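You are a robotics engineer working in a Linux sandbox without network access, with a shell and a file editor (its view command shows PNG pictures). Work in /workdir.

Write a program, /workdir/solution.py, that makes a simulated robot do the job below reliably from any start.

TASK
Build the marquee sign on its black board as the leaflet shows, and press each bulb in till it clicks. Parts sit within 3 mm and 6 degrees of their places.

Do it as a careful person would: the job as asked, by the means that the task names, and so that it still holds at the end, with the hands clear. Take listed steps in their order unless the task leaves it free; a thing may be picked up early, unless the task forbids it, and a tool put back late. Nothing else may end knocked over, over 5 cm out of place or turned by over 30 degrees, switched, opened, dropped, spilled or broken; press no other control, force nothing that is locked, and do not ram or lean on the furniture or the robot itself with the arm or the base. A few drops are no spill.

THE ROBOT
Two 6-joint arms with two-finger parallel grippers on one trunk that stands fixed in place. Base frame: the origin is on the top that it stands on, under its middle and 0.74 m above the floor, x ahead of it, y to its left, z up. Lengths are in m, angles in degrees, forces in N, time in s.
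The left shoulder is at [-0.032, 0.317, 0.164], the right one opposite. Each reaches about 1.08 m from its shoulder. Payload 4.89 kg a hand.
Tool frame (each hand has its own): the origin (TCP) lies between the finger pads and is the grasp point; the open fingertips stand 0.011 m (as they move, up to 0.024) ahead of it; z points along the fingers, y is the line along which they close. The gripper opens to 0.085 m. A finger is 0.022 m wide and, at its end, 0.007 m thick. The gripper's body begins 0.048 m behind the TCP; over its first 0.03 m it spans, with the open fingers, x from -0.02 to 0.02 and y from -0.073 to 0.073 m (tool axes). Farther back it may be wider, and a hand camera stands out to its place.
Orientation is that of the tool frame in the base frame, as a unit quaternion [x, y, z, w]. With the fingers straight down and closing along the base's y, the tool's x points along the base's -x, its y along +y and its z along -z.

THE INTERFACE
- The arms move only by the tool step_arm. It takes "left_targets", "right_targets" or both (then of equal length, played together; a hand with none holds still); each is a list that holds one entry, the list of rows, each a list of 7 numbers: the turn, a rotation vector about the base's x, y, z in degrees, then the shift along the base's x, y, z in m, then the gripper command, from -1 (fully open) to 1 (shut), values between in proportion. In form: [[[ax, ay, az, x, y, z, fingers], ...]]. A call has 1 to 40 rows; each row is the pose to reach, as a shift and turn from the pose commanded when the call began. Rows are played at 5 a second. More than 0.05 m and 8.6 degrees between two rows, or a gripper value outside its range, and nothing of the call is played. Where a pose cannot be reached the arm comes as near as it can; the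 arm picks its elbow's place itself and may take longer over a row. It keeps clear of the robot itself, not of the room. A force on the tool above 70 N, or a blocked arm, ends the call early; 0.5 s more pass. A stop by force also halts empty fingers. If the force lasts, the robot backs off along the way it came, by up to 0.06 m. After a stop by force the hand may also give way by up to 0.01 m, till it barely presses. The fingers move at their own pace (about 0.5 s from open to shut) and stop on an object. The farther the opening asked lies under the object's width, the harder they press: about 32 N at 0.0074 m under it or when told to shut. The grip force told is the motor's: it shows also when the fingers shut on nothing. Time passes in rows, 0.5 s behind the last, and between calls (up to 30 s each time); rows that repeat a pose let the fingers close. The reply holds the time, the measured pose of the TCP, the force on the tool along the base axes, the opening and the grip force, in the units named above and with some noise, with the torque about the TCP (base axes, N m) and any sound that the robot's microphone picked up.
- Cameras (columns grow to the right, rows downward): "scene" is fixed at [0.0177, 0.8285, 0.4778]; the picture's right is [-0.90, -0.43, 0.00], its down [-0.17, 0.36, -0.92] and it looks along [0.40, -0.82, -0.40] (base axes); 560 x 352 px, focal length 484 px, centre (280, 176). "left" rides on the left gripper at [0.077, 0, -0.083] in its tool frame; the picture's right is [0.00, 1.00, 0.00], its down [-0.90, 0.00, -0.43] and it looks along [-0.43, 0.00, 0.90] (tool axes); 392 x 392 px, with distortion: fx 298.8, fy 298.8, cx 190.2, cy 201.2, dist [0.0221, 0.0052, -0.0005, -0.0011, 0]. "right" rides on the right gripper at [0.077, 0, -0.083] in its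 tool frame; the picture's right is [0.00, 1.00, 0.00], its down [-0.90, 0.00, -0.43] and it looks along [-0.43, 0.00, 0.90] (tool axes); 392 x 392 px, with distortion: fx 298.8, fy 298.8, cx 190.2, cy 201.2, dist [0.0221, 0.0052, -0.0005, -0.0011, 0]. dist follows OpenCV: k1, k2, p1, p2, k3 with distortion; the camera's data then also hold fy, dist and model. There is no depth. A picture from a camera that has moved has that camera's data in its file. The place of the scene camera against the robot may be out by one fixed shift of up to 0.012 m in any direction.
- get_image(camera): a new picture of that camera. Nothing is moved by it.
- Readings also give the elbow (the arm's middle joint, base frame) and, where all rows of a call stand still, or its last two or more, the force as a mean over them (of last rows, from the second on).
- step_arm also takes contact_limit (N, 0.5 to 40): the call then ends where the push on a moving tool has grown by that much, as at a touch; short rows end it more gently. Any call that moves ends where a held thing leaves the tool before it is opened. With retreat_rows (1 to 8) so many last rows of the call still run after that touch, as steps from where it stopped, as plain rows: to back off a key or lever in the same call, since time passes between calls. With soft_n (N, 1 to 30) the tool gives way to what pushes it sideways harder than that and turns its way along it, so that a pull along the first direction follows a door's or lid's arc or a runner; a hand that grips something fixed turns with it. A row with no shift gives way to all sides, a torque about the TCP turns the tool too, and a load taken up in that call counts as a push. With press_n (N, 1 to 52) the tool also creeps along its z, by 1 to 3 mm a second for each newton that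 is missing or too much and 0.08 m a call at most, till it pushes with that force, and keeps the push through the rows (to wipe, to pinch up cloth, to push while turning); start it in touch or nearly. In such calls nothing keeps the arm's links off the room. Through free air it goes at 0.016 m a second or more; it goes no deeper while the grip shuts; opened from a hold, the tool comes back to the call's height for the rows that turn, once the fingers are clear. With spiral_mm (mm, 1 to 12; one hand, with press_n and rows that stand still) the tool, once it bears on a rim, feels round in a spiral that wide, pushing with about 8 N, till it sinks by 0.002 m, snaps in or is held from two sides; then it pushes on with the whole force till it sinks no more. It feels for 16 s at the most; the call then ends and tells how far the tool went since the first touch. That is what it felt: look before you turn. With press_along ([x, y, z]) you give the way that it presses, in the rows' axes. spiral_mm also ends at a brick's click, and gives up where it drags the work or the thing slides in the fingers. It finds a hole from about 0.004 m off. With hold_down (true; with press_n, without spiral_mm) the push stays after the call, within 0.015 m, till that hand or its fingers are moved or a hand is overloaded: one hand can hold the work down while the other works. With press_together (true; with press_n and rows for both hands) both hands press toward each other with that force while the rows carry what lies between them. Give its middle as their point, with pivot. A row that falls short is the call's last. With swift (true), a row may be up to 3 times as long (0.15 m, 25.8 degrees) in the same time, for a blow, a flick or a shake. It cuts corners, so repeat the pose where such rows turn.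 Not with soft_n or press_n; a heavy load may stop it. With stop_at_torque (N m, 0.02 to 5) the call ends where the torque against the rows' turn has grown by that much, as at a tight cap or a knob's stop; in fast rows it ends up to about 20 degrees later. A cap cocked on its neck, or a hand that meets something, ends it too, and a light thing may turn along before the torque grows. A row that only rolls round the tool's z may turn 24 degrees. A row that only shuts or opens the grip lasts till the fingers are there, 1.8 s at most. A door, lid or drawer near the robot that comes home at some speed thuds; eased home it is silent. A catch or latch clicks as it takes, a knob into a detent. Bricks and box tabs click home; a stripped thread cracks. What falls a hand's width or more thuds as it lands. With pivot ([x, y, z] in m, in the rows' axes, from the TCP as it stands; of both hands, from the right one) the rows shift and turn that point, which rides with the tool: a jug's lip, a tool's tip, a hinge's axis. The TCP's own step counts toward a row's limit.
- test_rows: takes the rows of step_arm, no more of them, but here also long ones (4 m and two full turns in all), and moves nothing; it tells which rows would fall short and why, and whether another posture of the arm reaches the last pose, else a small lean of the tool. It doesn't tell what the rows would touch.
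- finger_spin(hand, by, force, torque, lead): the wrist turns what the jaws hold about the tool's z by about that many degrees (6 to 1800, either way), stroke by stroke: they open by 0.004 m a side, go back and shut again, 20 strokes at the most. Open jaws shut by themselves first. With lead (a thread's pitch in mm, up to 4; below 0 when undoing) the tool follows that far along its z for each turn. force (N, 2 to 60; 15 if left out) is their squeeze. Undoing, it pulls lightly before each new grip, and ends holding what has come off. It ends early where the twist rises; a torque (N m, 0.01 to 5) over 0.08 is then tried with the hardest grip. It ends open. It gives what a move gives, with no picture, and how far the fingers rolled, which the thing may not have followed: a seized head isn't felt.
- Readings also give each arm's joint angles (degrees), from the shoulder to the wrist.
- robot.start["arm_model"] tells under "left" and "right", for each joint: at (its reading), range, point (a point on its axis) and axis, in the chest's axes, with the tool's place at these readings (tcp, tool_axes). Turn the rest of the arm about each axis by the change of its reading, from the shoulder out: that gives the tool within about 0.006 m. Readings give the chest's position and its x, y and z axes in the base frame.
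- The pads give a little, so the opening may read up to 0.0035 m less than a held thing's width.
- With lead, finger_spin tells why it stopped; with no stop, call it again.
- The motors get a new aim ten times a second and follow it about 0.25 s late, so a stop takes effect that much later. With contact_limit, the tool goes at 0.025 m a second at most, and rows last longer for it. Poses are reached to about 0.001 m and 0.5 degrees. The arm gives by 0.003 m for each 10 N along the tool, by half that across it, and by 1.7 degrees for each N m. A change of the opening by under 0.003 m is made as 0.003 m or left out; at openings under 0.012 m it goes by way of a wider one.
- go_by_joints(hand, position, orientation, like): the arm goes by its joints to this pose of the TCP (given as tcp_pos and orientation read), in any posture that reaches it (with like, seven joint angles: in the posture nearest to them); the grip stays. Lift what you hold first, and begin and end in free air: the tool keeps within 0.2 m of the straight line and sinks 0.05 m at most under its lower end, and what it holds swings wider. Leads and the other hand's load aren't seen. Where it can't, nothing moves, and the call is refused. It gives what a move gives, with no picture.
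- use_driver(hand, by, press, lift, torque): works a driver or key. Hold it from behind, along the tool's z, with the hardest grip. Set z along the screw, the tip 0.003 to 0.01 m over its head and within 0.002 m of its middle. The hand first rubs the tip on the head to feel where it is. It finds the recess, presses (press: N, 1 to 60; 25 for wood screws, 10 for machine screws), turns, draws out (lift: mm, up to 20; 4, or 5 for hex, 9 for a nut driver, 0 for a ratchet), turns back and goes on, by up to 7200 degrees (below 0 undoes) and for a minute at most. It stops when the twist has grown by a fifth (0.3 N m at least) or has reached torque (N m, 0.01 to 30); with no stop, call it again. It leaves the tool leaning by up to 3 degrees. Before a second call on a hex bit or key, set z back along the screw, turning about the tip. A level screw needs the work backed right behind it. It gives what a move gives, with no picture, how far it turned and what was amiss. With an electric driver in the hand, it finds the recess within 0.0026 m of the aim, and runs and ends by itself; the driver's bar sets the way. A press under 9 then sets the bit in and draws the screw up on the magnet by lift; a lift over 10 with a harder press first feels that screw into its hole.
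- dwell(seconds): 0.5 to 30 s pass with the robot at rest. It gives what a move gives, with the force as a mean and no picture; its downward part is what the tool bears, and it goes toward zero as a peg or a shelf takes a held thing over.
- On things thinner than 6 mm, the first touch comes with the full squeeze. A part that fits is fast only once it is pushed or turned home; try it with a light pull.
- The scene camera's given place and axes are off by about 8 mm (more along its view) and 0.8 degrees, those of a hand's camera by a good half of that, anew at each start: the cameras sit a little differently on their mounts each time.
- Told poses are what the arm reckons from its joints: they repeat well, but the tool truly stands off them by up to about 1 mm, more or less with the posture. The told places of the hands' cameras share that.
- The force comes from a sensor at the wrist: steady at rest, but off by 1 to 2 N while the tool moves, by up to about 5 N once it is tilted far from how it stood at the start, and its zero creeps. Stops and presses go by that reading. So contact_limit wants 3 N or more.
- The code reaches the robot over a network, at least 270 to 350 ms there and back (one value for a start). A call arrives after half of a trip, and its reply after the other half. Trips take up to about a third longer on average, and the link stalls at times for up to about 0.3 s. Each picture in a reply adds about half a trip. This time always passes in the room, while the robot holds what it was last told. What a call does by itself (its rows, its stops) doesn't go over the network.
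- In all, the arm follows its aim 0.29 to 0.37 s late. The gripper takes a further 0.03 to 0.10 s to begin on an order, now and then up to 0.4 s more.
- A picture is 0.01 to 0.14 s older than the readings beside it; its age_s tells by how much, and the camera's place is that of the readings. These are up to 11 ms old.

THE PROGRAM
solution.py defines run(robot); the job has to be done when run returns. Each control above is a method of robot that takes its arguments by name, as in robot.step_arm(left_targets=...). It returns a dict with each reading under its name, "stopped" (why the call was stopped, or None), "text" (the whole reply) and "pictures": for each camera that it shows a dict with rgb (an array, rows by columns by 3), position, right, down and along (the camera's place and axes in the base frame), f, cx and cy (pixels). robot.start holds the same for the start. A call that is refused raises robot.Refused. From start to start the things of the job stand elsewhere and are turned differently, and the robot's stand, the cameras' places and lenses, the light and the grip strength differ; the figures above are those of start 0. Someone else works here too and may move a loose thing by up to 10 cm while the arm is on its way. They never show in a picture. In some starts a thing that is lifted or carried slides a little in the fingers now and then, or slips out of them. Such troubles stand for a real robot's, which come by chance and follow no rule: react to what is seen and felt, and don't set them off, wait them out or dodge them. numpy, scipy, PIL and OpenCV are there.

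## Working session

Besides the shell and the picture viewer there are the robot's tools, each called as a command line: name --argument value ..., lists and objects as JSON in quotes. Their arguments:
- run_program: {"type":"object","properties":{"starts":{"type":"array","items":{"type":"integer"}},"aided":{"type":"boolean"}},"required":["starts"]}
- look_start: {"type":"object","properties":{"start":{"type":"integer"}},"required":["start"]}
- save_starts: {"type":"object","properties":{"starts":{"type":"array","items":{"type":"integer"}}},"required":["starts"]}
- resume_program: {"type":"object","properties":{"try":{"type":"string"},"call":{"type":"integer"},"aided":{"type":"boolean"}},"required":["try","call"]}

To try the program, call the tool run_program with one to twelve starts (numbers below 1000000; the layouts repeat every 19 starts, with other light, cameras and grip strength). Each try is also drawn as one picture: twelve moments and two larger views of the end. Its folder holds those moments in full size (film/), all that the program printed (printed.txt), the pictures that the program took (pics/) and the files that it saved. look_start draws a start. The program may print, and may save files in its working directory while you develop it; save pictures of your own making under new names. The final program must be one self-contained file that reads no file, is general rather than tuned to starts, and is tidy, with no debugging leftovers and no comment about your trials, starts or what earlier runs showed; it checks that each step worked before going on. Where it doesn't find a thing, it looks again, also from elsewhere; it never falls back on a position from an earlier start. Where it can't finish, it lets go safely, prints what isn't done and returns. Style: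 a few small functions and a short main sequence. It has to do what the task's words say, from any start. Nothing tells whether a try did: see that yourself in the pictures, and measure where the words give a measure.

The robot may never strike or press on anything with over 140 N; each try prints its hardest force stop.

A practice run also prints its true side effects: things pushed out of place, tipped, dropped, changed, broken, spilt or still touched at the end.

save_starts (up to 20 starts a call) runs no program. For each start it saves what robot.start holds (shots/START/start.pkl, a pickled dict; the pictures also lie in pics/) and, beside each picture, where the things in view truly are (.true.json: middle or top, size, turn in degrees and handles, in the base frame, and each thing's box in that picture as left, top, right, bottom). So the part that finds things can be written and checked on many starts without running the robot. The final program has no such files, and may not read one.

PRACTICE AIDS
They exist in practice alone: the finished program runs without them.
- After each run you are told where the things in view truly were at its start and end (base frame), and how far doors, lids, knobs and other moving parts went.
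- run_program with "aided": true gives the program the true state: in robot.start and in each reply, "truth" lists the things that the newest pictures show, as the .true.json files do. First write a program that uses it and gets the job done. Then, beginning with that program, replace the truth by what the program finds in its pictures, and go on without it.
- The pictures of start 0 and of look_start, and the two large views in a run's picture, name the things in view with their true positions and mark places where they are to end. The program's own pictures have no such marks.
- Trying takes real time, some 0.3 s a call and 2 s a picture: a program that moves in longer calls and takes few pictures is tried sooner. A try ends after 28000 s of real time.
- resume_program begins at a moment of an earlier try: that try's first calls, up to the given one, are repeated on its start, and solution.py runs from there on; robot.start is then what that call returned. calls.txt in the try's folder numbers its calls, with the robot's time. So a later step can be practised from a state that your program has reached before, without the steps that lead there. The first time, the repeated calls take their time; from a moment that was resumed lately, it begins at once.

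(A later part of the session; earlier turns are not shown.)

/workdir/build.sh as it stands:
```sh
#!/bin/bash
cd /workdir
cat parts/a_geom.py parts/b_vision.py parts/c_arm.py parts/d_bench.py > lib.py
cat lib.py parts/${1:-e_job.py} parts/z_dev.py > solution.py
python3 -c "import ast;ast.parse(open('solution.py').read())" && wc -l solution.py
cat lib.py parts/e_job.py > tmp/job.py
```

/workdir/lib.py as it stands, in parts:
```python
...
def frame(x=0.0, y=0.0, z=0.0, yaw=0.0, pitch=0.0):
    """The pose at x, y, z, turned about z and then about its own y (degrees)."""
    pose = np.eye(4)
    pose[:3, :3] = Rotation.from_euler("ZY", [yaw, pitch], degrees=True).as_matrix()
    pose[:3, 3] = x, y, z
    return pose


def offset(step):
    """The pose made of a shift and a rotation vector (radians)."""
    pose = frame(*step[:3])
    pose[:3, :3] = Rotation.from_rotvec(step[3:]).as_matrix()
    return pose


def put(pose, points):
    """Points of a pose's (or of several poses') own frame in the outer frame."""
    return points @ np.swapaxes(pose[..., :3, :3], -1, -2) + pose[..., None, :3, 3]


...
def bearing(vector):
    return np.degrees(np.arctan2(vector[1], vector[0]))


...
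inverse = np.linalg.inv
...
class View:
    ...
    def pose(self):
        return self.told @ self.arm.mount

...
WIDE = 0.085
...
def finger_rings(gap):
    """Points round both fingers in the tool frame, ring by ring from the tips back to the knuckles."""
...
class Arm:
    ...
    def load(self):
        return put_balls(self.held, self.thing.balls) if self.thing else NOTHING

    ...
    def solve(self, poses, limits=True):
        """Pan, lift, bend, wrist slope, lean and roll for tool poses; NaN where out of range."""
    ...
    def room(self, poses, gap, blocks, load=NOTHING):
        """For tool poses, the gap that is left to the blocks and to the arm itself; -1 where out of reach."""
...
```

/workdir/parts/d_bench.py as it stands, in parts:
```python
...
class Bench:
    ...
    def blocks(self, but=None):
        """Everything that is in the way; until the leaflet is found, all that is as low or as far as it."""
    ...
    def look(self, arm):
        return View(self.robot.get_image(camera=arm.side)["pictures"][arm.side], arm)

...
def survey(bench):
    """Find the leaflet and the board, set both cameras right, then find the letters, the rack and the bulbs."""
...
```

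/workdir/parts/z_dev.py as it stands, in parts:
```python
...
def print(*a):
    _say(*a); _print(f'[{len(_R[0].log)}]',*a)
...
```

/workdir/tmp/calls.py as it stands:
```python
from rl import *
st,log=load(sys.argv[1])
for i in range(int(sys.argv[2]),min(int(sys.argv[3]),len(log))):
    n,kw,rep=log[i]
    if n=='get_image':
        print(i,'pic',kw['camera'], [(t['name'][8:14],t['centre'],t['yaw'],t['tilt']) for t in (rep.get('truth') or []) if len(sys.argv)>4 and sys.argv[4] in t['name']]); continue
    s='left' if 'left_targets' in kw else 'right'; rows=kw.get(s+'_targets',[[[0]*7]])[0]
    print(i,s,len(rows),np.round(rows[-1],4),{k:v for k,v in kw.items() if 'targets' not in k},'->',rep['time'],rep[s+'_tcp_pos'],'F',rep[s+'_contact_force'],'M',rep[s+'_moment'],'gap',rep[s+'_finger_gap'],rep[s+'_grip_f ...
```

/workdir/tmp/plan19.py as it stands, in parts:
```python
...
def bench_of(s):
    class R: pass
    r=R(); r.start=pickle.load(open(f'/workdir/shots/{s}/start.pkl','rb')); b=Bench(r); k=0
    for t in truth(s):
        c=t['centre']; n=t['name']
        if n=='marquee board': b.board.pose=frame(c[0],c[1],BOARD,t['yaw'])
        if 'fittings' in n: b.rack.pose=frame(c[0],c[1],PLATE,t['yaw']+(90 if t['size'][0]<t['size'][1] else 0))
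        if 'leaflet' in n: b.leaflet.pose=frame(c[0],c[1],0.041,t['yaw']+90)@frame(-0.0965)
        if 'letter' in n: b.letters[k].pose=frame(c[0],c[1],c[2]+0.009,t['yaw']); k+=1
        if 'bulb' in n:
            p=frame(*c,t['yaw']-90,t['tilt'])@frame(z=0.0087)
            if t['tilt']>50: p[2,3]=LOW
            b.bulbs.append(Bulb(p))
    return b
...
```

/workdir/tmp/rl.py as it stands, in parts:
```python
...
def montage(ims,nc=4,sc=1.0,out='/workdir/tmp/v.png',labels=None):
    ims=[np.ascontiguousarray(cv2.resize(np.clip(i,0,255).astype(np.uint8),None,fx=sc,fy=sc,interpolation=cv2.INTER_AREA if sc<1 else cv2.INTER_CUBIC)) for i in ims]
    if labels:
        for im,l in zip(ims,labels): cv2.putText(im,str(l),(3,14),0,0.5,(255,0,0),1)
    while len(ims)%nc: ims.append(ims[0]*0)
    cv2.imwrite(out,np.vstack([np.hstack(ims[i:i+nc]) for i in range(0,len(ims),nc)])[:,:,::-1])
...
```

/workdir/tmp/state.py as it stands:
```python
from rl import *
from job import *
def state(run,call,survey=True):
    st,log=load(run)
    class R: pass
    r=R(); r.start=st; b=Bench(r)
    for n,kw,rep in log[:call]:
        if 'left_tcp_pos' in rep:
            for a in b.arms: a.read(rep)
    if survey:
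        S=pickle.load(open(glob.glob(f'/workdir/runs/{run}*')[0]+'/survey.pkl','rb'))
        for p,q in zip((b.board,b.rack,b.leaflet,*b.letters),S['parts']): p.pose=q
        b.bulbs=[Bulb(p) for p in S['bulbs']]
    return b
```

```bash
cd /workdir/tmp; grep -n "" ../runs/024_start142/trace.txt | sed -n '1,22p;150,175p' | cut -c1-200; cat > t8.py <<'E'
from state import *
st,log=load('024_start142')
for c in (282,283):
    n,kw,rep=log[c]; print(c, rep['text'][:900]); print(rep['left_joint angles'], rep['right_joint angles'])
b=state('024_start142',283)
a=b.arms[0]
R=np.array(log[283][1]['left_targets'][0])
print(a.pose[:3,3], np.degrees(a.joints))
for r in R:
    p=offset([0,0,0,*np.radians(r[:3])])@a.pose; p[:3,3]=a.pose[:3,3]+r[3:6]
    print(p[:3,3], np.degrees(a.solve(p[None])[0]).round(), (a.room(p[None],WIDE,b.blocks())*1e3).round())
print(b.leaflet.pose)
E
python3 t8.py
```

```text
1:[8] find board [0.2709 0.129  0.017 ] [12.5  0.   0. ]
2:[8] find leaflet [0.527 0.057 0.041] [0. 0. 0.]
3:[17] cal right [0.0001 0.0026 0.0057] [ 0.1 -0.5  0. ] board [0.2711 0.1322 0.017 ] [12.5  0.   0. ]
4:[26] cal left [ 0.0023  0.0019 -0.0042] [ 0.2 -0.2  0.1] board [0.27   0.1309 0.017 ] [12.2  0.   0. ]
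5:[26] find leaflet [0.53  0.057 0.041] [0. 0. 0.]
6:[26] find rack [ 0.3512 -0.1843  0.018 ] [-0.5  0.   0. ]
7:[26] find orange letter [0.4076 0.3917 0.0299] [-82.6  -0.    2.2]
8:[26] find purple letter [0.2312 0.4059 0.0252] [141.4  -0.5   0.2]
9:[28] find green letter [0.4166 0.5696 0.0253] [-77.7 -11.4  -3.7]
10:[28] survey bulbs 10 upright 4
11:[30]    track orange letter share 0.78 n 218 moved [-1.2 -0.  -1.3] [0.6 2.4 0.3]
12:[30] take orange letter left ease 0.0054 w 0.0250 sp 0.012 at [0.4064 0.3917 0.0286] [-82.3   0.8  -0.1] known 10
13:[33]    take orange letter share 0.80 n 152 moved [-0.2  0.1  0.3] [-0.4 -0.3 -0. ]
14:[39]    look_past orange letter share 0.63 n 117 moved [ -0.   -0.2 -10. ] [ 0.1 -0.4  0. ]
15:[39]    look_past board share 0.85 n 59 moved [ 0.1 -0.9 -0.1] [0.1 0.1 0. ]
16:[41]    look_past orange letter share 0.65 n 117 moved [ 0.3 -0.  -0.1] [ 0.1  0.  -0.2]
17:[41]    look_past board share 0.85 n 59 moved [ 0.3 -0.9 -0.2] [ 0.1  0.  -0. ]
18:[43]    look_past orange letter share 0.63 n 117 moved [ 0.1 -0.   0. ] [-0.3 -0.1  0.1]
19:[43]    look_past board share 0.83 n 53 moved [ 0.3 -0.9 -0.1] [0.1 0.  0. ]
20:[44] let_go [0.1628 0.106  0.0339] [12.2  0.  -0.1] gap 0.0248
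21:[48]    track orange letter share 0.56 n 218 moved [-0.1  0.5  2.5] [-2.   2.2 -0.1]
22:[48]    track board share 0.97 n 397 moved [-0.1 -0.6 -0.1] [0. 0. 0.]
150:[255]    track rack share 1.00 n 74 moved [ 0.   0.4 -0.3] [0. 0. 0.]
151:[255] take bulb right ease 0.0055 w 0.0430 sp 0.012 at [ 0.3302 -0.2855  0.0121] [ 3.3 82.  -0. ] known 5
152:[257]    take bulb share 0.79 n 70 moved [-0.1 -0.6 -0.2] [ 0.2 -0.1 -1.4]
153:[260] lay_down right
154:[262] let_go [ 0.4103 -0.2114  0.0299] [29.4 81.7 -0.6] gap 0.0423
155:[266]    track rack share 1.00 n 110 moved [-0.3 -0.1 -0.1] [ 0.   0.  -0.1]
156:[266] take bulb right ease 0.0046 w 0.0256 sp 0.012 at [ 0.4109 -0.2111  0.0302] [30.8 82.   0. ] known 5
157:[268]    take bulb share 0.79 n 73 moved [ 0.1 -0.2 -0.1] [ 0.  -0.1 -0. ]
158:[273]    look_past bulb share 0.90 n 55 moved [ 0.3  0.1 -1.7] [ 0.   0.2 -0. ]
159:[273]    look_past board share 0.82 n 151 moved [-0.3 -0.2  0.1] [0.1 0.  0.1]
160:[275]    look_past bulb share 1.00 n 55 moved [ 0.1 -0.   0. ] [0.1 0.  0. ]
161:[275]    look_past board share 0.72 n 133 moved [ 0.1  0.6 -0.3] [ 0.1  0.  -0. ]
162:[277]    press 12  from 9.8 to 5.2 lateral [ 0.  -0.5] gap 0.0252 clicked False
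163:[278]    stop:  | heard snap
164:[278]    press 19  from 5.2 to 0.2 lateral [ 0.  -0.4] gap 0.0252 clicked True
165:[278] let_go [0.3041 0.1393 0.0549] [102.4  -0.1  -0.1] gap 0.0252
166:[280] set_bulb 8
167:[282]    track rack share 1.00 n 69 moved [ 0.5 -0.4  0. ] [-0.  0. -0.]
168:[282] take bulb left ease 0.0050 w 0.0430 sp 0.012 at [ 0.2152 -0.2834  0.012 ] [-36.6  82.    0. ] known 4
169:[285]    stop: stopped in row 11 (left hand): the force on the tool passed its limit at 70 N (the readings are from after the | heard None
170:[286]    stop: stopped in row 4 (left hand): the force on the tool passed its limit at 75 N (the readings are from after the  | heard None
171:[289]    stop: stopped in row 5 (left hand): the force on the tool passed its limit at 108 N (the readings are from after the | heard None
172:[290]    stop: stopped in row 6 (left hand): the force on the tool passed its limit at 103 N (the readings are from after the | heard None
173:[291]    stop: stopped in row 5 (left hand): the force on the tool passed its limit at 102 N (the readings are from after the | heard None
174:[292]    stop: stopped in row 6 (left hand): the force on the tool passed its limit at 90 N (the readings are from after the  | heard None
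175:[293]    stop: stopped in row 25 (left hand): the arm was blocked (hand on something outside); the commanded pose is now the  | heard None
282 time: 803.3
left_tcp_pos: [0.3338, 0.7809, 0.3288]
left_orientation: [-0.574, 0.819, -0.001, -0.003]
left_contact_force: [1.0, 0.0, 0.3]
left_mean force: [1.15, 0.0, 0.47]
left_moment: [0.0, 0.15, 0.01]
left_finger_gap: 0.0352
left_grip_force: 0.0
left_joint angles: [-70.0, -7.7, 0.0, 99.7, 91.6, 90.1, 0.1]
left_elbow: [0.0471, 0.3642, 0.5853]
right_tcp_pos: [0.4925, -0.2869, 0.3289]
right_orientation: [0.0, 1.0, 0.002, -0.001]
right_contact_force: [-0.4, -0.4, 0.2]
right_mean force: [0.01, -0.37, 0.8]
right_moment: [0.07, -0.03, 0.0]
right_finger_gap: 0.0852
right_grip_force: 0.1
right_joint angles: [-0.2, -8.0, 0.0, 100.0, 91.9, 89.8, -0.2]
right_elbow: [0.001, -0.4129, 0.5852]
right joints allow a turn about the tool's z of: [170.0, -170.0]
chest position: [0.0, 0.0, 0.1638]
chest axes: [[1.0, 0.0, 0.0], [0.0, 1.0, 0.0], [0.0, 0.0, 1.0]]
[-70.0, -7.7, 0.0, 99.7, 91.6, 90.1, 0.1] [-0.2, -8.0, 0.0, 100.0, 91.9, 89.8, -0.2]
283 time: 809.7
left_tcp_pos: [0.5704, 0.0448, 0.2578]
left_orientation: [-0.525, 0.834, -0.158, -0.053]
left_contact_force: [9.9, 10.2, 25.8]
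left_moment: [-0.61, -0.29, 0.34]
left_finger_gap: 0.0836
left_grip_force: 0.0
left_joint angles: [17.7, 11.5, 0.0, 95.1, 116.9, 73.7, 83.6]
left_elbow: [0.1391, 0.387, 0.5802]
right_tcp_pos: [0.4922, -0.287, 0.3291]
right_orientation: [0.0, 1.0, 0.002, 0.0]
right_contact_force: [-0.3, -0.5, 0.6]
right_moment: [0.07, -0.01, 0.0]
right_finger_gap: 0.0852
right_grip_force: 0.1
right_joint angles: [-0.2, -8.0, 0.0, 100.1, 91.9, 89.8, -0.2]
right_elbow: [0.001, -0.4129, 0.5852]
left joints allow a turn about the tool's z of: [250.0, -90.0]
chest position: [-0.0001, 0.0, 0.1638]
chest axes: [[1.0, 0.0, 0.0004], [0.0, 1.0, -0.0001], [-0.0004, 0.0001, 1.0]]
[17.7, 11.5, 0.0, 95.1, 116.9, 73.7, 83.6] [-0.2, -8.0, 0.0, 100.1, 91.9, 89.8, -0.2]
[0.3338 0.7809 0.3288] [-69.9619  -7.766   99.7397  90.3474  -0.1029   0.0881]
[0.3338 0.7809 0.3288] [-70.  -8. 100.  90.  -0.   0.] [93.]
[0.3702 0.7644 0.3249] [-65.  -7.  99.  90.   1.   5.] [94.]
[0.4034 0.7456 0.3212] [-61.  -6.  99.  89.   2.   9.] [95.]
[0.4331 0.7254 0.3177] [-57.  -5.  99.  89.   2.  13.] [96.]
[0.4638 0.7006 0.3139] [-52.  -4.  99.  89.   3.  17.] [97.]
[0.4908 0.6749 0.3102] [-48.  -3.  99.  88.   4.  21.] [98.]
[0.5161 0.6468 0.3065] [-44.  -2.  98.  88.   5.  25.] [99.]
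[0.5395 0.6162 0.3028] [-40.  -1.  98.  87.   5.  28.] [100.]
[0.5592 0.586  0.2993] [-36.   0.  98.  87.   6.  32.] [92.]
[0.5783 0.5512 0.2954] [-32.   1.  98.  87.   7.  36.] [73.]
[0.5937 0.5174 0.2918] [-28.   2.  97.  86.   7.  39.] [58.]
[0.6068 0.4822 0.2881] [-24.   3.  97.  86.   8.  43.] [46.]
[0.6174 0.4456 0.2844] [-20.   4.  97.  85.   9.  47.] [35.]
[0.6255 0.4078 0.2807] [-17.   5.  97.  85.   9.  50.] [27.]
[0.6306 0.3723 0.2772] [-13.   5.  97.  85.  10.  53.] [22.]
[0.6335 0.3329 0.2733] [-9.  6. 96. 84. 11. 57.] [19.]
[0.6337 0.2962 0.2698] [-6.  7. 96. 84. 11. 60.] [19.]
[0.6314 0.2592 0.2662] [-2.  8. 96. 84. 12. 64.] [21.]
[0.6267 0.222  0.2625] [ 1.  9. 96. 83. 13. 67.] [23.]
[0.6194 0.1848 0.2589] [ 5. 10. 96. 83. 13. 70.] [27.]
[0.6097 0.1478 0.2552] [ 8. 10. 95. 83. 14. 73.] [32.]
[0.5974 0.1112 0.2514] [12. 11. 95. 82. 15. 77.] [40.]
[0.5826 0.075  0.2476] [15. 12. 95. 82. 15. 80.] [50.]
[0.567  0.0428 0.2442] [18. 13. 95. 82. 16. 83.] [61.]
[0.567  0.0428 0.2442] [18. 13. 95. 82. 16. 83.] [61.]
[[1.    0.    0.    0.53 ]
 [0.    1.    0.    0.057]
 [0.    0.    1.    0.041]
 [0.    0.    0.    1.   ]]
```

View /workdir/runs/024_start142/film.png

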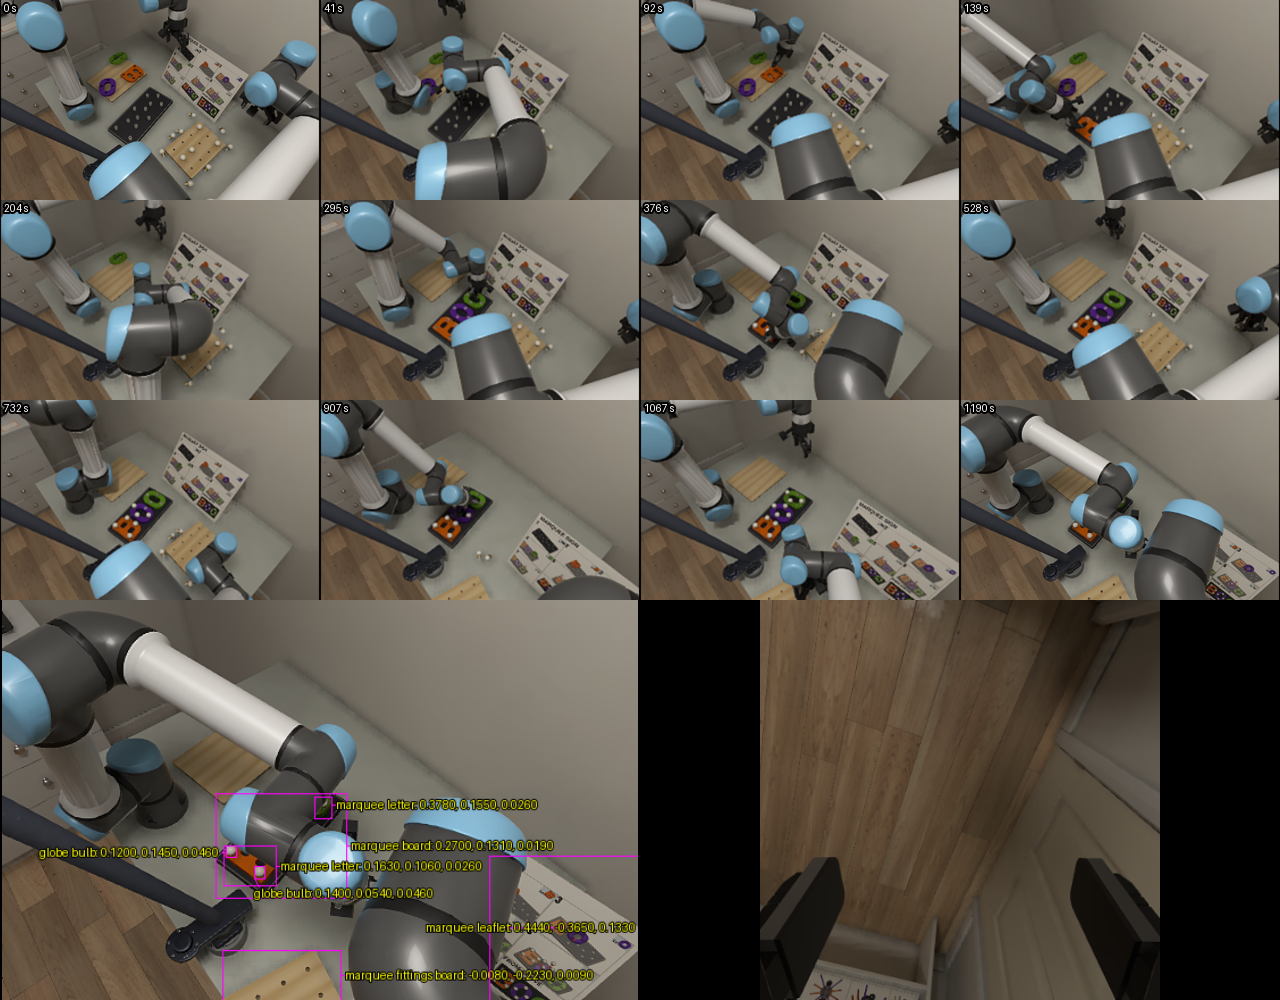

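```bash
cd /workdir/tmp; cat > t9.py <<'E'
import json,glob
for f in sorted(glob.glob('/workdir/shots/*/pics/*scene*.true.json'))[:25]:
    T=json.load(open(f))
    T=T if isinstance(T,list) else T.get('things',T)
    for t in T:
        if 'leaflet' in t['name']: print(f.split('/')[3],t)
E
python3 t9.py | cut -c1-330; ls ../shots; cat ../runs/024_start142/printed.txt | head -30; ls ../runs/024_start142/pics | head
```

```text
10 {'name': 'marquee leaflet', 'centre': [0.61, 0.07, 0.133], 'size': [0.42, 0.193, 0.265], 'yaw': -90.0, 'tilt': 0, 'foot_top_z': [0.0, 0.265], 'box': [113, 48, 287, 213]}
14 {'name': 'marquee leaflet', 'centre': [0.606, -0.051, 0.133], 'size': [0.42, 0.193, 0.265], 'yaw': -84.0, 'tilt': 0, 'foot_top_z': [0.0, 0.265], 'box': [141, 86, 264, 236]}
16 {'name': 'marquee leaflet', 'centre': [0.617, -0.034, 0.133], 'size': [0.42, 0.193, 0.265], 'yaw': -90.0, 'tilt': 0, 'foot_top_z': [0.0, 0.265], 'box': [293, 45, 455, 193]}
18 {'name': 'marquee leaflet', 'centre': [0.564, -0.016, 0.133], 'size': [0.42, 0.193, 0.265], 'yaw': -89.0, 'tilt': 0, 'foot_top_z': [0.0, 0.265], 'box': [223, 47, 368, 141]}
3 {'name': 'marquee leaflet', 'centre': [0.614, 0.01, 0.133], 'size': [0.42, 0.193, 0.265], 'yaw': -90.0, 'tilt': 0, 'foot_top_z': [0.0, 0.265], 'box': [153, 51, 308, 203]}
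5 {'name': 'marquee leaflet', 'centre': [0.614, 0.068, 0.133], 'size': [0.42, 0.193, 0.265], 'yaw': -88.0, 'tilt': 0, 'foot_top_z': [0.0, 0.265], 'box': [277, 101, 373, 222]}
6 {'name': 'marquee leaflet', 'centre': [0.606, 0.096, 0.133], 'size': [0.42, 0.193, 0.265], 'yaw': -91.0, 'tilt': 0, 'foot_top_z': [0.0, 0.265], 'box': [129, 61, 267, 188]}
8 {'name': 'marquee leaflet', 'centre': [0.618, 0.042, 0.133], 'size': [0.42, 0.193, 0.265], 'yaw': -92.0, 'tilt': 0, 'foot_top_z': [0.0, 0.265], 'box': [94, 25, 243, 191]}
9 {'name': 'marquee leaflet', 'centre': [0.626, 0.057, 0.133], 'size': [0.42, 0.193, 0.265], 'yaw': -90.0, 'tilt': 0, 'foot_top_z': [0.0, 0.265], 'box': [151, 44, 267, 187]}
0
1
10
11
12
13
14
15
16
17
18
2
3
4
5
6
7
8
9
[83] Trouble: the hand did not get there.
[293] Trouble: the hand did not get there.
[366] Trouble: no hand can reach the bulb.
[373] Trouble: no hand can reach the bulb.
[379] Trouble: there is no place to look from.
[384] Trouble: row 1 steps farther than a row can; nothing moved.
[389] Trouble: row 1 steps farther than a row can; nothing moved.
[394] Trouble: row 1 steps farther than a row can; nothing moved.
[399] Trouble: row 1 steps farther than a row can; nothing moved.
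[404] Trouble: row 1 steps farther than a row can; nothing moved.
[404] Not done, as one step failed again and again: 0 letters and 1 bulbs are left.
~~~~~^^^^^^^^^
  File "solution.py", line 677, in follow
    reply = self.robot.step_arm(**{self.side + "_targets": [rows + rows[-1:]]}, **options)
  File "solution.py", line 1358, in f
    rep=getattr(s._r,name)(**kw); s.log.append((name,kw,rep))
           ~~~~~~~~~~~~^^
Refused: row 1 steps farther than a row can; nothing moved

cpu 165 calls 405 pics 111
000_left.json
000_left.png
000_right.json
000_right.png
000_scene.json
000_scene.png
005_left.json
005_left.png
007_left.json
007_left.png
```

View /workdir/runs/024_start142/film/08_732s.png

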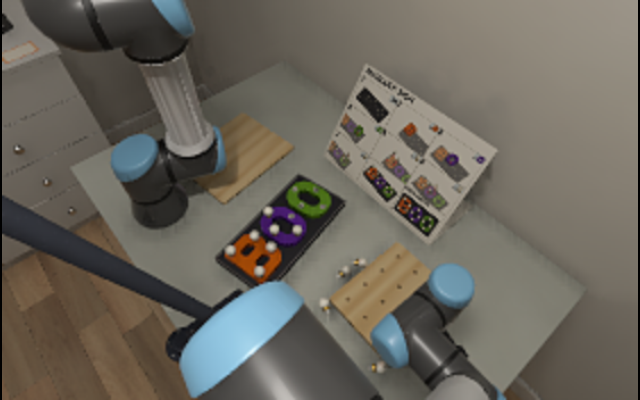

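```bash
cd /workdir/tmp; sed -n '280,286p' ../runs/024_start142/calls.txt | cut -c1-150; cat > mk9.py <<'E'
from rl import *
st,log=load('024_start142')
rows=log[283][1]['left_targets'][0]
open('/workdir/solution.py','w').write(f'''
import numpy as np
from scipy.spatial.transform import Rotation as Ro
ROWS=np.array({np.round(rows,5).tolist()})
def leaf(r):
    return [(t['centre'],t['yaw'],t['tilt']) for t in r.get('truth') or [] if 'leaflet' in t['name']]
def run(robot):
    r=robot.get_image(camera='scene'); print(leaf(r), robot.start.get('left_tcp_pos'))
    prev=np.zeros(7)
    for k in (4,8,11,13,14,15,16,17,18,19,20,21,22,23):
        out=[]
        for row in ROWS[(0 if not prev.any() else last+1):k+1]:
            t=(Ro.from_rotvec(row[:3],degrees=True)*Ro.from_rotvec(prev[:3],degrees=True).inv()).as_rotvec(degrees=True)
            out.append([*map(float,t),*map(float,row[3:6]-prev[3:6]),float(row[6])])
        r=robot.step_arm(left_targets=[out]); prev=ROWS[k]; last=k
        p=robot.get_image(camera='scene') if k>10 else {{}}
        print(k,r['left_tcp_pos'],r['left_contact_force'],r['left_finger_gap'],r['stopped'],leaf(p))
''')
E
python3 mk9.py
```

```text
280 789.8 s step_arm
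281 797.6 s step_arm
282 798.0 s get_image
283 803.3 s step_arm
284 809.7 s step_arm
285 812.7 s step_arm
286 815.1 s step_arm
```

resume_program --try "024_start142" --call 283 --aided true

```text
start 142: the program ran to its end; ended at 831 s after 27 calls; force stops 0; side effects: marquee leaflet is still touched; picture: runs/025_start142/film.png
truly, at the start (base frame, m): marquee board middle [0.27, 0.131, 0.019], turned 13.0 degrees; marquee letter middle [0.406, 0.392, 0.021], turned -82.0 degrees; marquee letter middle [0.231, 0.404, 0.021], turned 142.0 degrees; marquee letter middle [0.416, 0.568, 0.021], turned -78.0 degrees; globe bulb middle [0.305, -0.066, 0.011], turned 86.0 degrees; globe bulb middle [0.264, -0.184, 0.027], turned -90.0 degrees; globe bulb middle [0.207, -0.279, 0.011], turned 53.0 degrees; globe bulb middle [0.355, -0.071, 0.011], turned 40.0 degrees; globe bulb middle [0.322, -0.184, 0.027], turned -90.0 degrees; globe bulb middle [0.475, -0.29, 0.011], turned 83.0 degrees; globe bulb middle [0.473, -0.045, 0.011], turned 23.0 degrees; globe bulb middle [0.214, -0.102, 0.011], turned 161.0 degrees; globe bulb middle [0.32, -0.287, 0.011], turned 93.0 degrees; globe bulb middle [0.438, -0.126, 0.027], turned -90.0 degrees; globe bulb middle [0.523, -0.206, 0.011], turned -20.0 degrees; globe bulb middle [0.438, -0.242, 0.027], turned -90.0 degrees
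truly, at the end (base frame, m): marquee board middle [0.27, 0.131, 0.019], turned 13.0 degrees; marquee letter middle [0.163, 0.106, 0.026], turned 13.0 degrees; marquee letter middle [0.27, 0.131, 0.026], turned -168.0 degrees; marquee letter middle [0.378, 0.155, 0.026], turned -168.0 degrees; globe bulb middle [0.305, -0.066, 0.011], turned 86.0 degrees; globe bulb middle [0.12, 0.145, 0.046], turned -60.0 degrees; globe bulb middle [0.355, -0.071, 0.011], turned 40.0 degrees; globe bulb middle [0.189, 0.141, 0.046], turned -53.0 degrees; globe bulb middle [0.259, 0.178, 0.046], turned 92.0 degrees; globe bulb middle [0.28, 0.084, 0.046], turned 133.0 degrees; globe bulb middle [0.303, 0.138, 0.046], turned -167.0 degrees; globe bulb middle [0.14, 0.054, 0.046], turned -69.0 degrees; globe bulb middle [0.237, 0.124, 0.046], turned 46.0 degrees; globe bulb middle [0.201, 0.088, 0.046], turned 8.0 degrees; marquee leaflet middle [0.537, -0.15, 0.133], turned -89.0 degrees; marquee fittings board middle [0.323, -0.195, 0.009], turned -88.0 degrees
[] [0.3337, 0.781, 0.3288]
4 [0.4638, 0.6999, 0.314] [-0.1, 0.0, 1.1] 0.0852 None []
8 [0.5593, 0.5853, 0.2994] [0.3, 0.9, 0.6] 0.0852 None []
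11 [0.6068, 0.4817, 0.2885] [0.6, 0.3, 0.7] 0.0852 None []
13 [0.6249, 0.4072, 0.2809] [0.2, 0.0, 0.6] 0.0852 None []
14 [0.6304, 0.3722, 0.2771] [1.1, 0.9, -0.1] 0.0852 None []
15 [0.6331, 0.3326, 0.2737] [1.2, 0.4, 0.4] 0.0852 None [([0.626, 0.057, 0.133], -90.0, 0)]
16 [0.6332, 0.296, 0.2695] [1.0, -0.7, 0.7] 0.0852 None [([0.626, 0.057, 0.133], -90.0, 0)]
17 [0.6319, 0.2597, 0.268] [1.1, 2.5, 4.2] 0.0857 None [([0.624, 0.039, 0.133], -90.0, 0)]
18 [0.6272, 0.2224, 0.2668] [2.7, 3.2, 6.9] 0.086 None [([0.613, 0.009, 0.133], -90.0, 0)]
19 [0.6203, 0.1852, 0.2643] [2.9, 3.9, 9.3] 0.0864 None [([0.6, -0.021, 0.133], -90.0, 0)]
20 [0.6114, 0.1489, 0.2629] [4.4, 6.3, 14.2] 0.0857 None [([0.586, -0.052, 0.133], -90.0, 0)]
21 [0.5991, 0.1122, 0.261] [5.2, 7.5, 18.5] 0.0848 None [([0.57, -0.087, 0.133], -90.0, 0)]
22 [0.5858, 0.0776, 0.26] [7.1, 9.1, 22.7] 0.0843 None [([0.555, -0.12, 0.133], -89.0, 0)]
23 [0.5705, 0.0448, 0.2576] [9.2, 8.7, 26.3] 0.0828 None [([0.537, -0.15, 0.133], -89.0, 0)]
```

```bash
cd /workdir; ./build.sh; cd tmp; cat > t10.py <<'E'
from state import *
st,log=load('024_start142')
b=state('024_start142',283); a=b.arms[0]
R=np.array(log[283][1]['left_targets'][0])
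obs={16:([0.6332,0.296,0.2695],[0.626,0.057]),17:([0.6319,0.2597,0.268],[0.624,0.039]),18:([0.6272,0.2224,0.2668],[0.613,0.009]),19:([0.6203,0.1852,0.2643],[0.6,-0.021]),20:([0.6114,0.1489,0.2629],[0.586,-0.052]),21:([0.5991,0.1122,0.261],[0.57,-0.087]),22:([0.5858,0.0776,0.26],[0.555,-0.12]),23:([0.5705,0.0448,0.2576],[0.537,-0.15])}
for k,(pos,c) in obs.items():
    p=offset([0,0,0,*np.radians(R[k][:3])])@a.pose; p[:3,3]=pos
    tips=put(p,finger_rings(0.085)[:,0].reshape(2,-1,3).reshape(-1,3)).reshape(2,-1,3)
    for t in tips:
        t=t-[c[0]-0.0965,c[1],0]; print(k,t.min(0),t.max(0),end=' | ')
    print()
E
python3 t10.py; ls ../shots/9/pics; python3 - <<'E'
import cv2,numpy as np
ims=[cv2.resize(cv2.imread(f'/workdir/shots/{s}/pics/000_scene.png'),None,fx=1.2,fy=1.2) for s in (9,5,16,18)]
cv2.imwrite('/workdir/tmp/v.png',np.vstack([np.hstack(ims[:2]),np.hstack(ims[2:])]))
E
```

```text
1423 solution.py
16 [0.1386 0.2075 0.2656] [0.1541 0.2301 0.2696] | 16 [0.0559 0.2439 0.2484] [0.0714 0.2665 0.2523] | 
17 [0.1391 0.189  0.2641] [0.1548 0.2114 0.2684] | 17 [0.0565 0.2256 0.2466] [0.0722 0.248  0.2509] | 
18 [0.1452 0.1814 0.2628] [0.161  0.2038 0.2675] | 18 [0.0628 0.2183 0.2452] [0.0785 0.2406 0.2499] | 
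19 [0.1511 0.1739 0.2601] [0.1669 0.1962 0.2653] | 19 [0.0688 0.2111 0.2425] [0.0846 0.2333 0.2477] | 
20 [0.156  0.1684 0.2585] [0.1719 0.1905 0.264 ] | 20 [0.0738 0.2058 0.241 ] [0.0897 0.2279 0.2466] | 
21 [0.1595 0.1664 0.2563] [0.1755 0.1884 0.2622] | 21 [0.0773 0.2041 0.2391] [0.0934 0.2261 0.245 ] | 
22 [0.1609 0.1645 0.2549] [0.177  0.1864 0.2612] | 22 [0.0789 0.2026 0.2381] [0.095  0.2245 0.2445] | 
23 [0.1634 0.1614 0.2521] [0.1796 0.1832 0.2588] | 23 [0.0814 0.1999 0.2359] [0.0976 0.2217 0.2426] | 
000_left.json
000_left.png
000_left.true.json
000_right.json
000_right.png
000_right.true.json
000_scene.json
000_scene.png
000_scene.true.json
```

View /workdir/tmp/v.png

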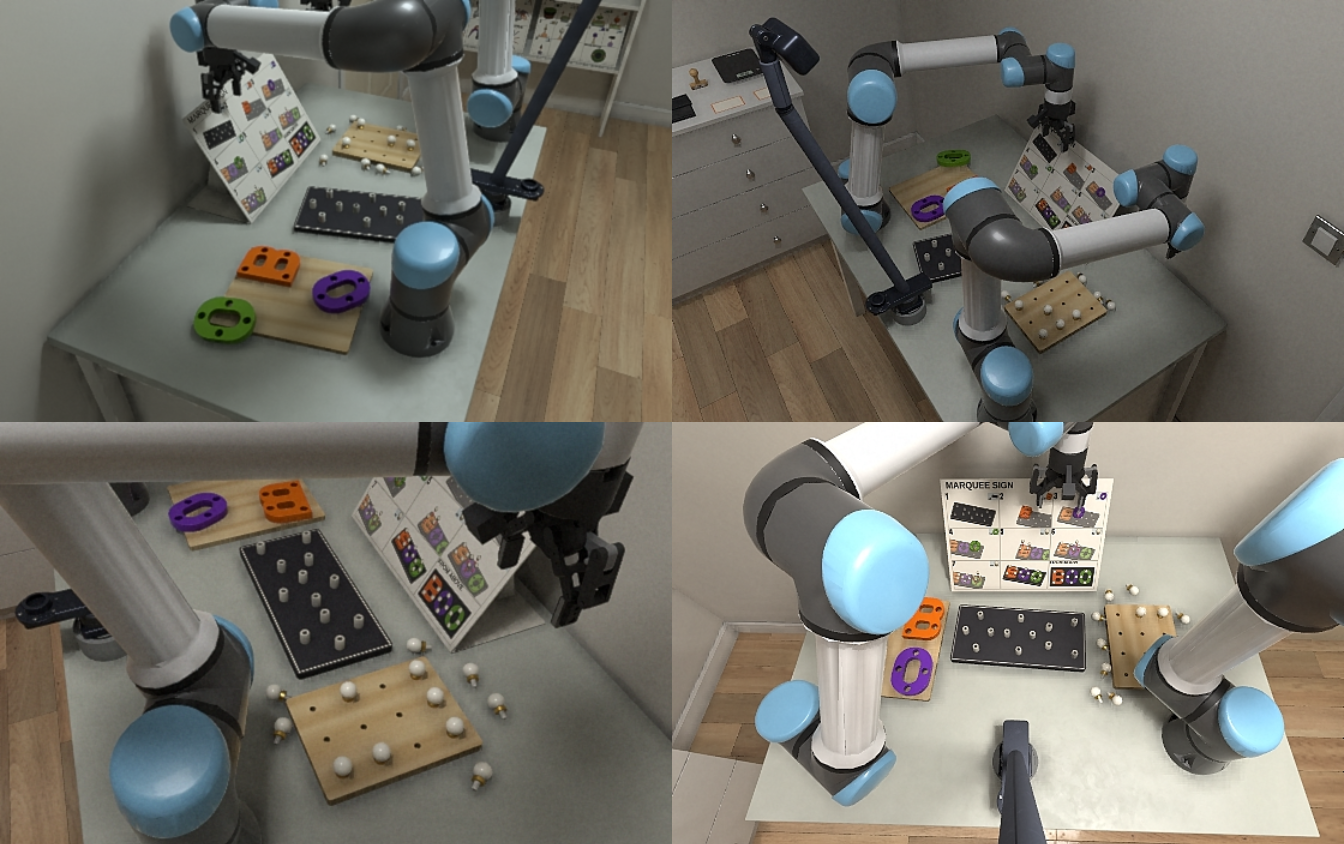

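```bash
cd /workdir/tmp; cat > t11.py <<'E'
from state import *
import json
from PIL import Image
ims=[]
for s in (9,18,14,6):
    st=pickle.load(open(f'/workdir/shots/{s}/start.pkl','rb'))
    p=st['pictures']['scene']
    T=json.load(open(f'/workdir/shots/{s}/pics/000_scene.true.json')); T=T if isinstance(T,list) else T.get('things',T)
    t=[t for t in T if 'leaflet' in t['name']][0]
    F=frame(*t['centre'][:2],0,t['yaw']+90)@frame(-0.0965)
    S=3; im=cv2.resize(p['rgb'],None,fx=S,fy=S,interpolation=cv2.INTER_CUBIC)
    def pr(P):
        d=P-np.array(p['position']); z=d@p['along']; return np.c_[p['cx']+p['f']*(d@p['right'])/z,p['cy']+p['f']*(d@p['down'])/z]
    for run,col in ((0.187,(255,0,0)),(0.141,(0,255,0))):
        q=pr(put(F,np.array([(0,-0.21,0),(0,0.21,0),(run,0.21,0.265),(run,-0.21,0.265)])))
        cv2.polylines(im,[((q+0.5)*S).astype(np.int32)],True,col,1,cv2.LINE_AA)
    c=(q.mean(0)*S).astype(int); im=cv2.copyMakeBorder(im,330,330,330,330,0); ims.append(im[c[1]:c[1]+660,c[0]:c[0]+660])
montage(ims,2,0.8)
E
python3 t11.py
```

```text
(no output)
```

View /workdir/tmp/v.png

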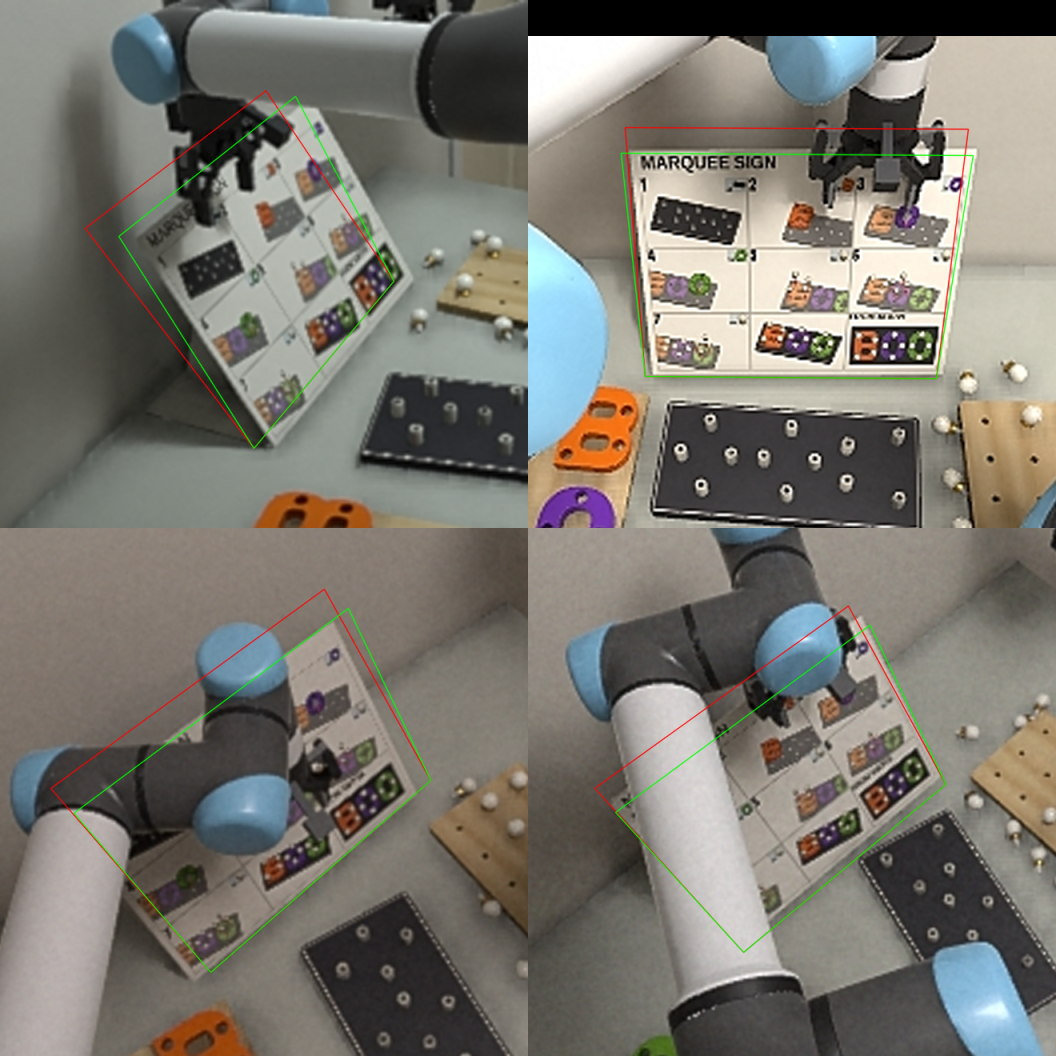

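```bash
cd /workdir/tmp; cat > t12.py <<'E'
from state import *
import json,re,os
truth={}
for f in glob.glob('/workdir/shots/*/pics/*.true.json'):
    T=json.load(open(f)); T=T if isinstance(T,list) else T.get('things',T)
    for t in T:
        if 'leaflet' in t['name']: truth[int(f.split('/')[3])]=t
print(sorted(truth))
for d in sorted(glob.glob('/workdir/runs/02[134]*')):
    s=int(d.split('start')[1])
    if s%19 in truth and os.path.exists(d+'/survey.pkl'):
        t=truth[s%19]; F=frame(*t['centre'][:2],0,t['yaw']+90)@frame(-0.0965)
        P=pickle.load(open(d+'/survey.pkl','rb'))['parts'][2]
        E=inverse(F)@P
        print(s,s%19,(E[:2,3]*1e3).round(),round(bearing(E[:2,0]),1), 'corner x',(put(E,np.array([(0.141,0.21,0),(0.141,-0.21,0)]))[:,0]*1e3-141).round())
E
python3 t12.py
```

```text
[3, 5, 6, 8, 9, 10, 14, 16, 18]
119 5 [0. 1.] -2.0 corner x [ 8. -7.]
120 6 [-4.  1.] 1.0 corner x [-7.  0.]
122 8 [-1.  3.] -1.0 corner x [ 3. -4.]
123 9 [-2.  0.] 0.0 corner x [-2. -2.]
124 10 [-1.  2.] 0.0 corner x [-1. -1.]
128 14 [-1.  4.] -3.0 corner x [ 10. -12.]
130 16 [-2.  1.] 0.0 corner x [-2. -2.]
132 18 [-1. -0.] -1.0 corner x [ 3. -4.]
136 3 [-2.  2.] 0.0 corner x [-2. -2.]
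147 14 [-1.  1.] -0.0 corner x [-1. -1.]
138 5 [0. 1.] -2.0 corner x [ 8. -7.]
139 6 [-4.  1.] 1.0 corner x [-7.  0.]
141 8 [-1. -0.] -1.0 corner x [ 3. -4.]
142 9 [1. 0.] 0.0 corner x [1. 1.]
143 10 [-1.  2.] 0.0 corner x [-1. -1.]
166 14 [-1.  1.] -0.0 corner x [-1. -1.]
```

```bash
cd /workdir/tmp; grep -n "" ../runs/024_start142/trace.txt | sed -n '176,260p' | grep -v "look_past\|track\|press" | cut -c1-190; python3 calls.py 024_start142 362 386 | cut -c1-170; grep -l SHORT ../runs/02[134]*/trace.txt
```

```text
176:[293] Trouble: the hand did not get there.
177:[293] recover 
180:[304] find rack [-0.0069 -0.2217  0.018 ] [-12.8   0.    0. ]
182:[306] set_bulb 8
185:[310] take bulb left ease 0.0045 w 0.0256 sp 0.012 at [ 0.3049 -0.0675  0.0122] [-17.1  82.    0. ] known 4
186:[313]    take bulb share 0.82 n 73 moved [ 0.1  0.1 -0.1] [ 0.1 -0.3 -1.5]
192:[323]    stop:  | heard snap
194:[323] let_go [0.345  0.1477 0.054 ] [27.2 -0.4 -0.2] gap 0.0252
195:[325] set_bulb 9
197:[327] take bulb left ease 0.0047 w 0.0256 sp 0.012 at [ 0.1985 -0.0904  0.0121] [57.2 82.  -0. ] known 3
198:[329]    take bulb share 0.76 n 73 moved [ 0.4 -0.2 -0.1] [ 0.2  0.  -1.1]
205:[340]    stop:  | heard snap
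207:[340] let_go [0.3671 0.2013 0.0546] [132.3  -0.4   0. ] gap 0.0252
208:[342] set_bulb 10
210:[344] take bulb right ease 0.0042 w 0.0256 sp 0.012 at [ 0.2148 -0.1337  0.0121] [174.8  82.    0. ] known 2
211:[352]    take bulb share 0.85 n 73 moved [ 1.3  1.1 -0.5] [0.1 0.4 0.1]
217:[362]    stop:  | heard snap
219:[362] let_go [0.3894 0.1089 0.0545] [87.6 -0.3 -0. ] gap 0.0252
220:[364] set_bulb 11
222:[366] roll_out [ 0.1082 -0.3452  0.0119] [-18.8  82.    0. ]
223:[366] Trouble: no hand can reach the bulb.
224:[366] recover 
227:[371] set_bulb 11
229:[373] roll_out [ 0.1081 -0.3453  0.012 ] [-19.7  82.    0. ]
230:[373] Trouble: no hand can reach the bulb.
231:[373] recover 
234:[379] set_bulb 11
235:[379] Trouble: there is no place to look from.
236:[379] recover 
239:[383] set_bulb 11
240:[384]    SHORT ached as far as the arm can: row 8 (row 8: the arm would meet the other arm; short by 0.017 m and 3.0 degrees)
241:[384] Trouble: row 1 steps farther than a row can; nothing moved.
242:[384] recover 
245:[388] set_bulb 11
246:[389]    SHORT ached as far as the arm can: row 8 (row 8: the arm would meet the other arm; short by 0.015 m and 2.0 degrees)
247:[389] Trouble: row 1 steps farther than a row can; nothing moved.
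248:[389] recover 
251:[393] set_bulb 11
252:[394]    SHORT ached as far as the arm can: row 8 (row 8: the arm would meet the other arm; short by 0.016 m and 3.0 degrees)
253:[394] Trouble: row 1 steps farther than a row can; nothing moved.
254:[394] recover 
257:[398] set_bulb 11
258:[399]    SHORT ached as far as the arm can: row 8 (row 8: the arm would meet the other arm; short by 0.013 m and 2.0 degrees)
259:[399] Trouble: row 1 steps farther than a row can; nothing moved.
260:[399] recover 
362 right 4 [0.     0.     0.     0.     0.     0.     0.1718] {} -> 1032.1 [0.3887, 0.0967, 0.0672] F [0.4, -1.9, 2.4] M [0.09, 0.1, 0.01] gap 0.0352 0.1  
363 right 2 [ 0.      0.      0.     -0.0004 -0.0202  0.0286  0.1718] {} -> 1033.5 [0.3885, 0.077, 0.0885] F [-0.1, -1.4, 2.0] M [0.07, 0.03, -0.05] gap 0.0352 0.1  
364 right 16 [-71.7394   7.1154  -6.1845  -0.2775  -0.3602   0.0439  -1.    ] {} -> 1042.0 [0.1107, -0.2838, 0.1322] F [-0.3, 2.5, -0.6] M [-0.42, -0.01, 0.13] gap 0.0852
365 pic right []
366 left 12 [  0.0855  -0.2473 -39.9581  -0.0656  -0.3028  -0.0005  -1.    ] {} -> 1049.0 [0.4429, 0.1791, 0.3285] F [0.4, -0.3, 1.0] M [0.03, 0.08, 0.02] gap 0.0852 0.1 
367 right 16 [11.3946  4.3918 59.9179  0.1348  0.4378  0.1067 -1.    ] {} -> 1053.3 [0.2451, 0.1543, 0.2392] F [-2.5, -0.6, -0.2] M [0.01, -0.31, 0.14] gap 0.0852 0.1  
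368 pic right []
369 right 23 [  0.2428  -0.1752 -19.9784  -0.2679  -0.346    0.0007  -1.    ] {} -> 1059.7 [-0.0224, -0.192, 0.24] F [-1.8, 0.3, -0.6] M [-0.13, -0.22, 0.11] gap 0.0852 0
370 pic right []
371 right 10 [-12.1683  -1.8629 -39.9277   0.1394  -0.0976  -0.1255  -1.    ] {} -> 1067.0 [0.1172, -0.2896, 0.1145] F [-0.9, 3.3, -0.7] M [-0.52, -0.09, 0.2] gap 0.0852 
372 pic right []
373 left 11 [ 16.1355  20.6288 -44.2285  -0.1551  -0.0761  -0.0896  -1.    ] {} -> 1073.5 [0.288, 0.103, 0.2393] F [0.2, -0.7, 1.9] M [0.03, 0.01, 0.04] gap 0.0852 0.1  
374 pic left []
375 right 25 [   5.3265  -47.8213 -139.227     0.2326   -0.4677    0.2067   -1.    ] {} -> 1080.2 [0.35, -0.7568, 0.3216] F [-0.3, 0.1, -0.1] M [0.02, -0.01, 0.0] gap 0.0
376 right 3 [-0.9675 -0.5822 -4.3366 -0.0161 -0.0239  0.0074 -1.    ] {} -> 1081.9 [0.3338, -0.781, 0.3286] F [-0.2, -0.3, -0.3] M [0.06, 0.0, 0.0] gap 0.0852 0.0  
377 left 19 [  0.1603  -0.0264 -99.9798  -0.3263  -0.3355   0.0006  -1.    ] {} -> 1086.7 [-0.038, -0.2325, 0.2398] F [0.4, 1.1, 1.1] M [-0.17, 0.15, -0.07] gap 0.0852 0.
378 pic left []
379 left 16 [-0.1119  0.1772 60.0454  0.302   0.33   -0.0009 -1.    ] {} -> 1111.0 [0.2639, 0.0976, 0.2393] F [-0.4, -0.4, 2.3] M [-0.07, 0.02, 0.0] gap 0.0852 0.0  
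380 pic left []
381 left 16 [  0.2554  -0.0975 -80.1551  -0.3053  -0.32     0.0006  -1.    ] {} -> 1116.0 [-0.0415, -0.2229, 0.2399] F [0.8, 0.7, 1.0] M [-0.11, 0.18, -0.07] gap 0.0852 0
382 pic left []
383 left 25 [-30.5439   0.0389 144.4483   0.5755   0.4645   0.0734  -1.    ] {} -> 1122.2 [0.202, -0.1743, 0.2649] F [0.0, 1.0, 2.2] M [-0.2, 0.14, -0.06] gap 0.0852 0.1 
384 left 11 [ 7.9781  2.3465 39.8136  0.0619  0.2719 -0.026  -1.    ] {} -> 1126.1 [0.2633, 0.0973, 0.2384] F [-0.3, -0.2, 1.9] M [-0.06, 0.04, 0.0] gap 0.0852 0.0  
385 pic left []
../runs/024_start142/trace.txt
```

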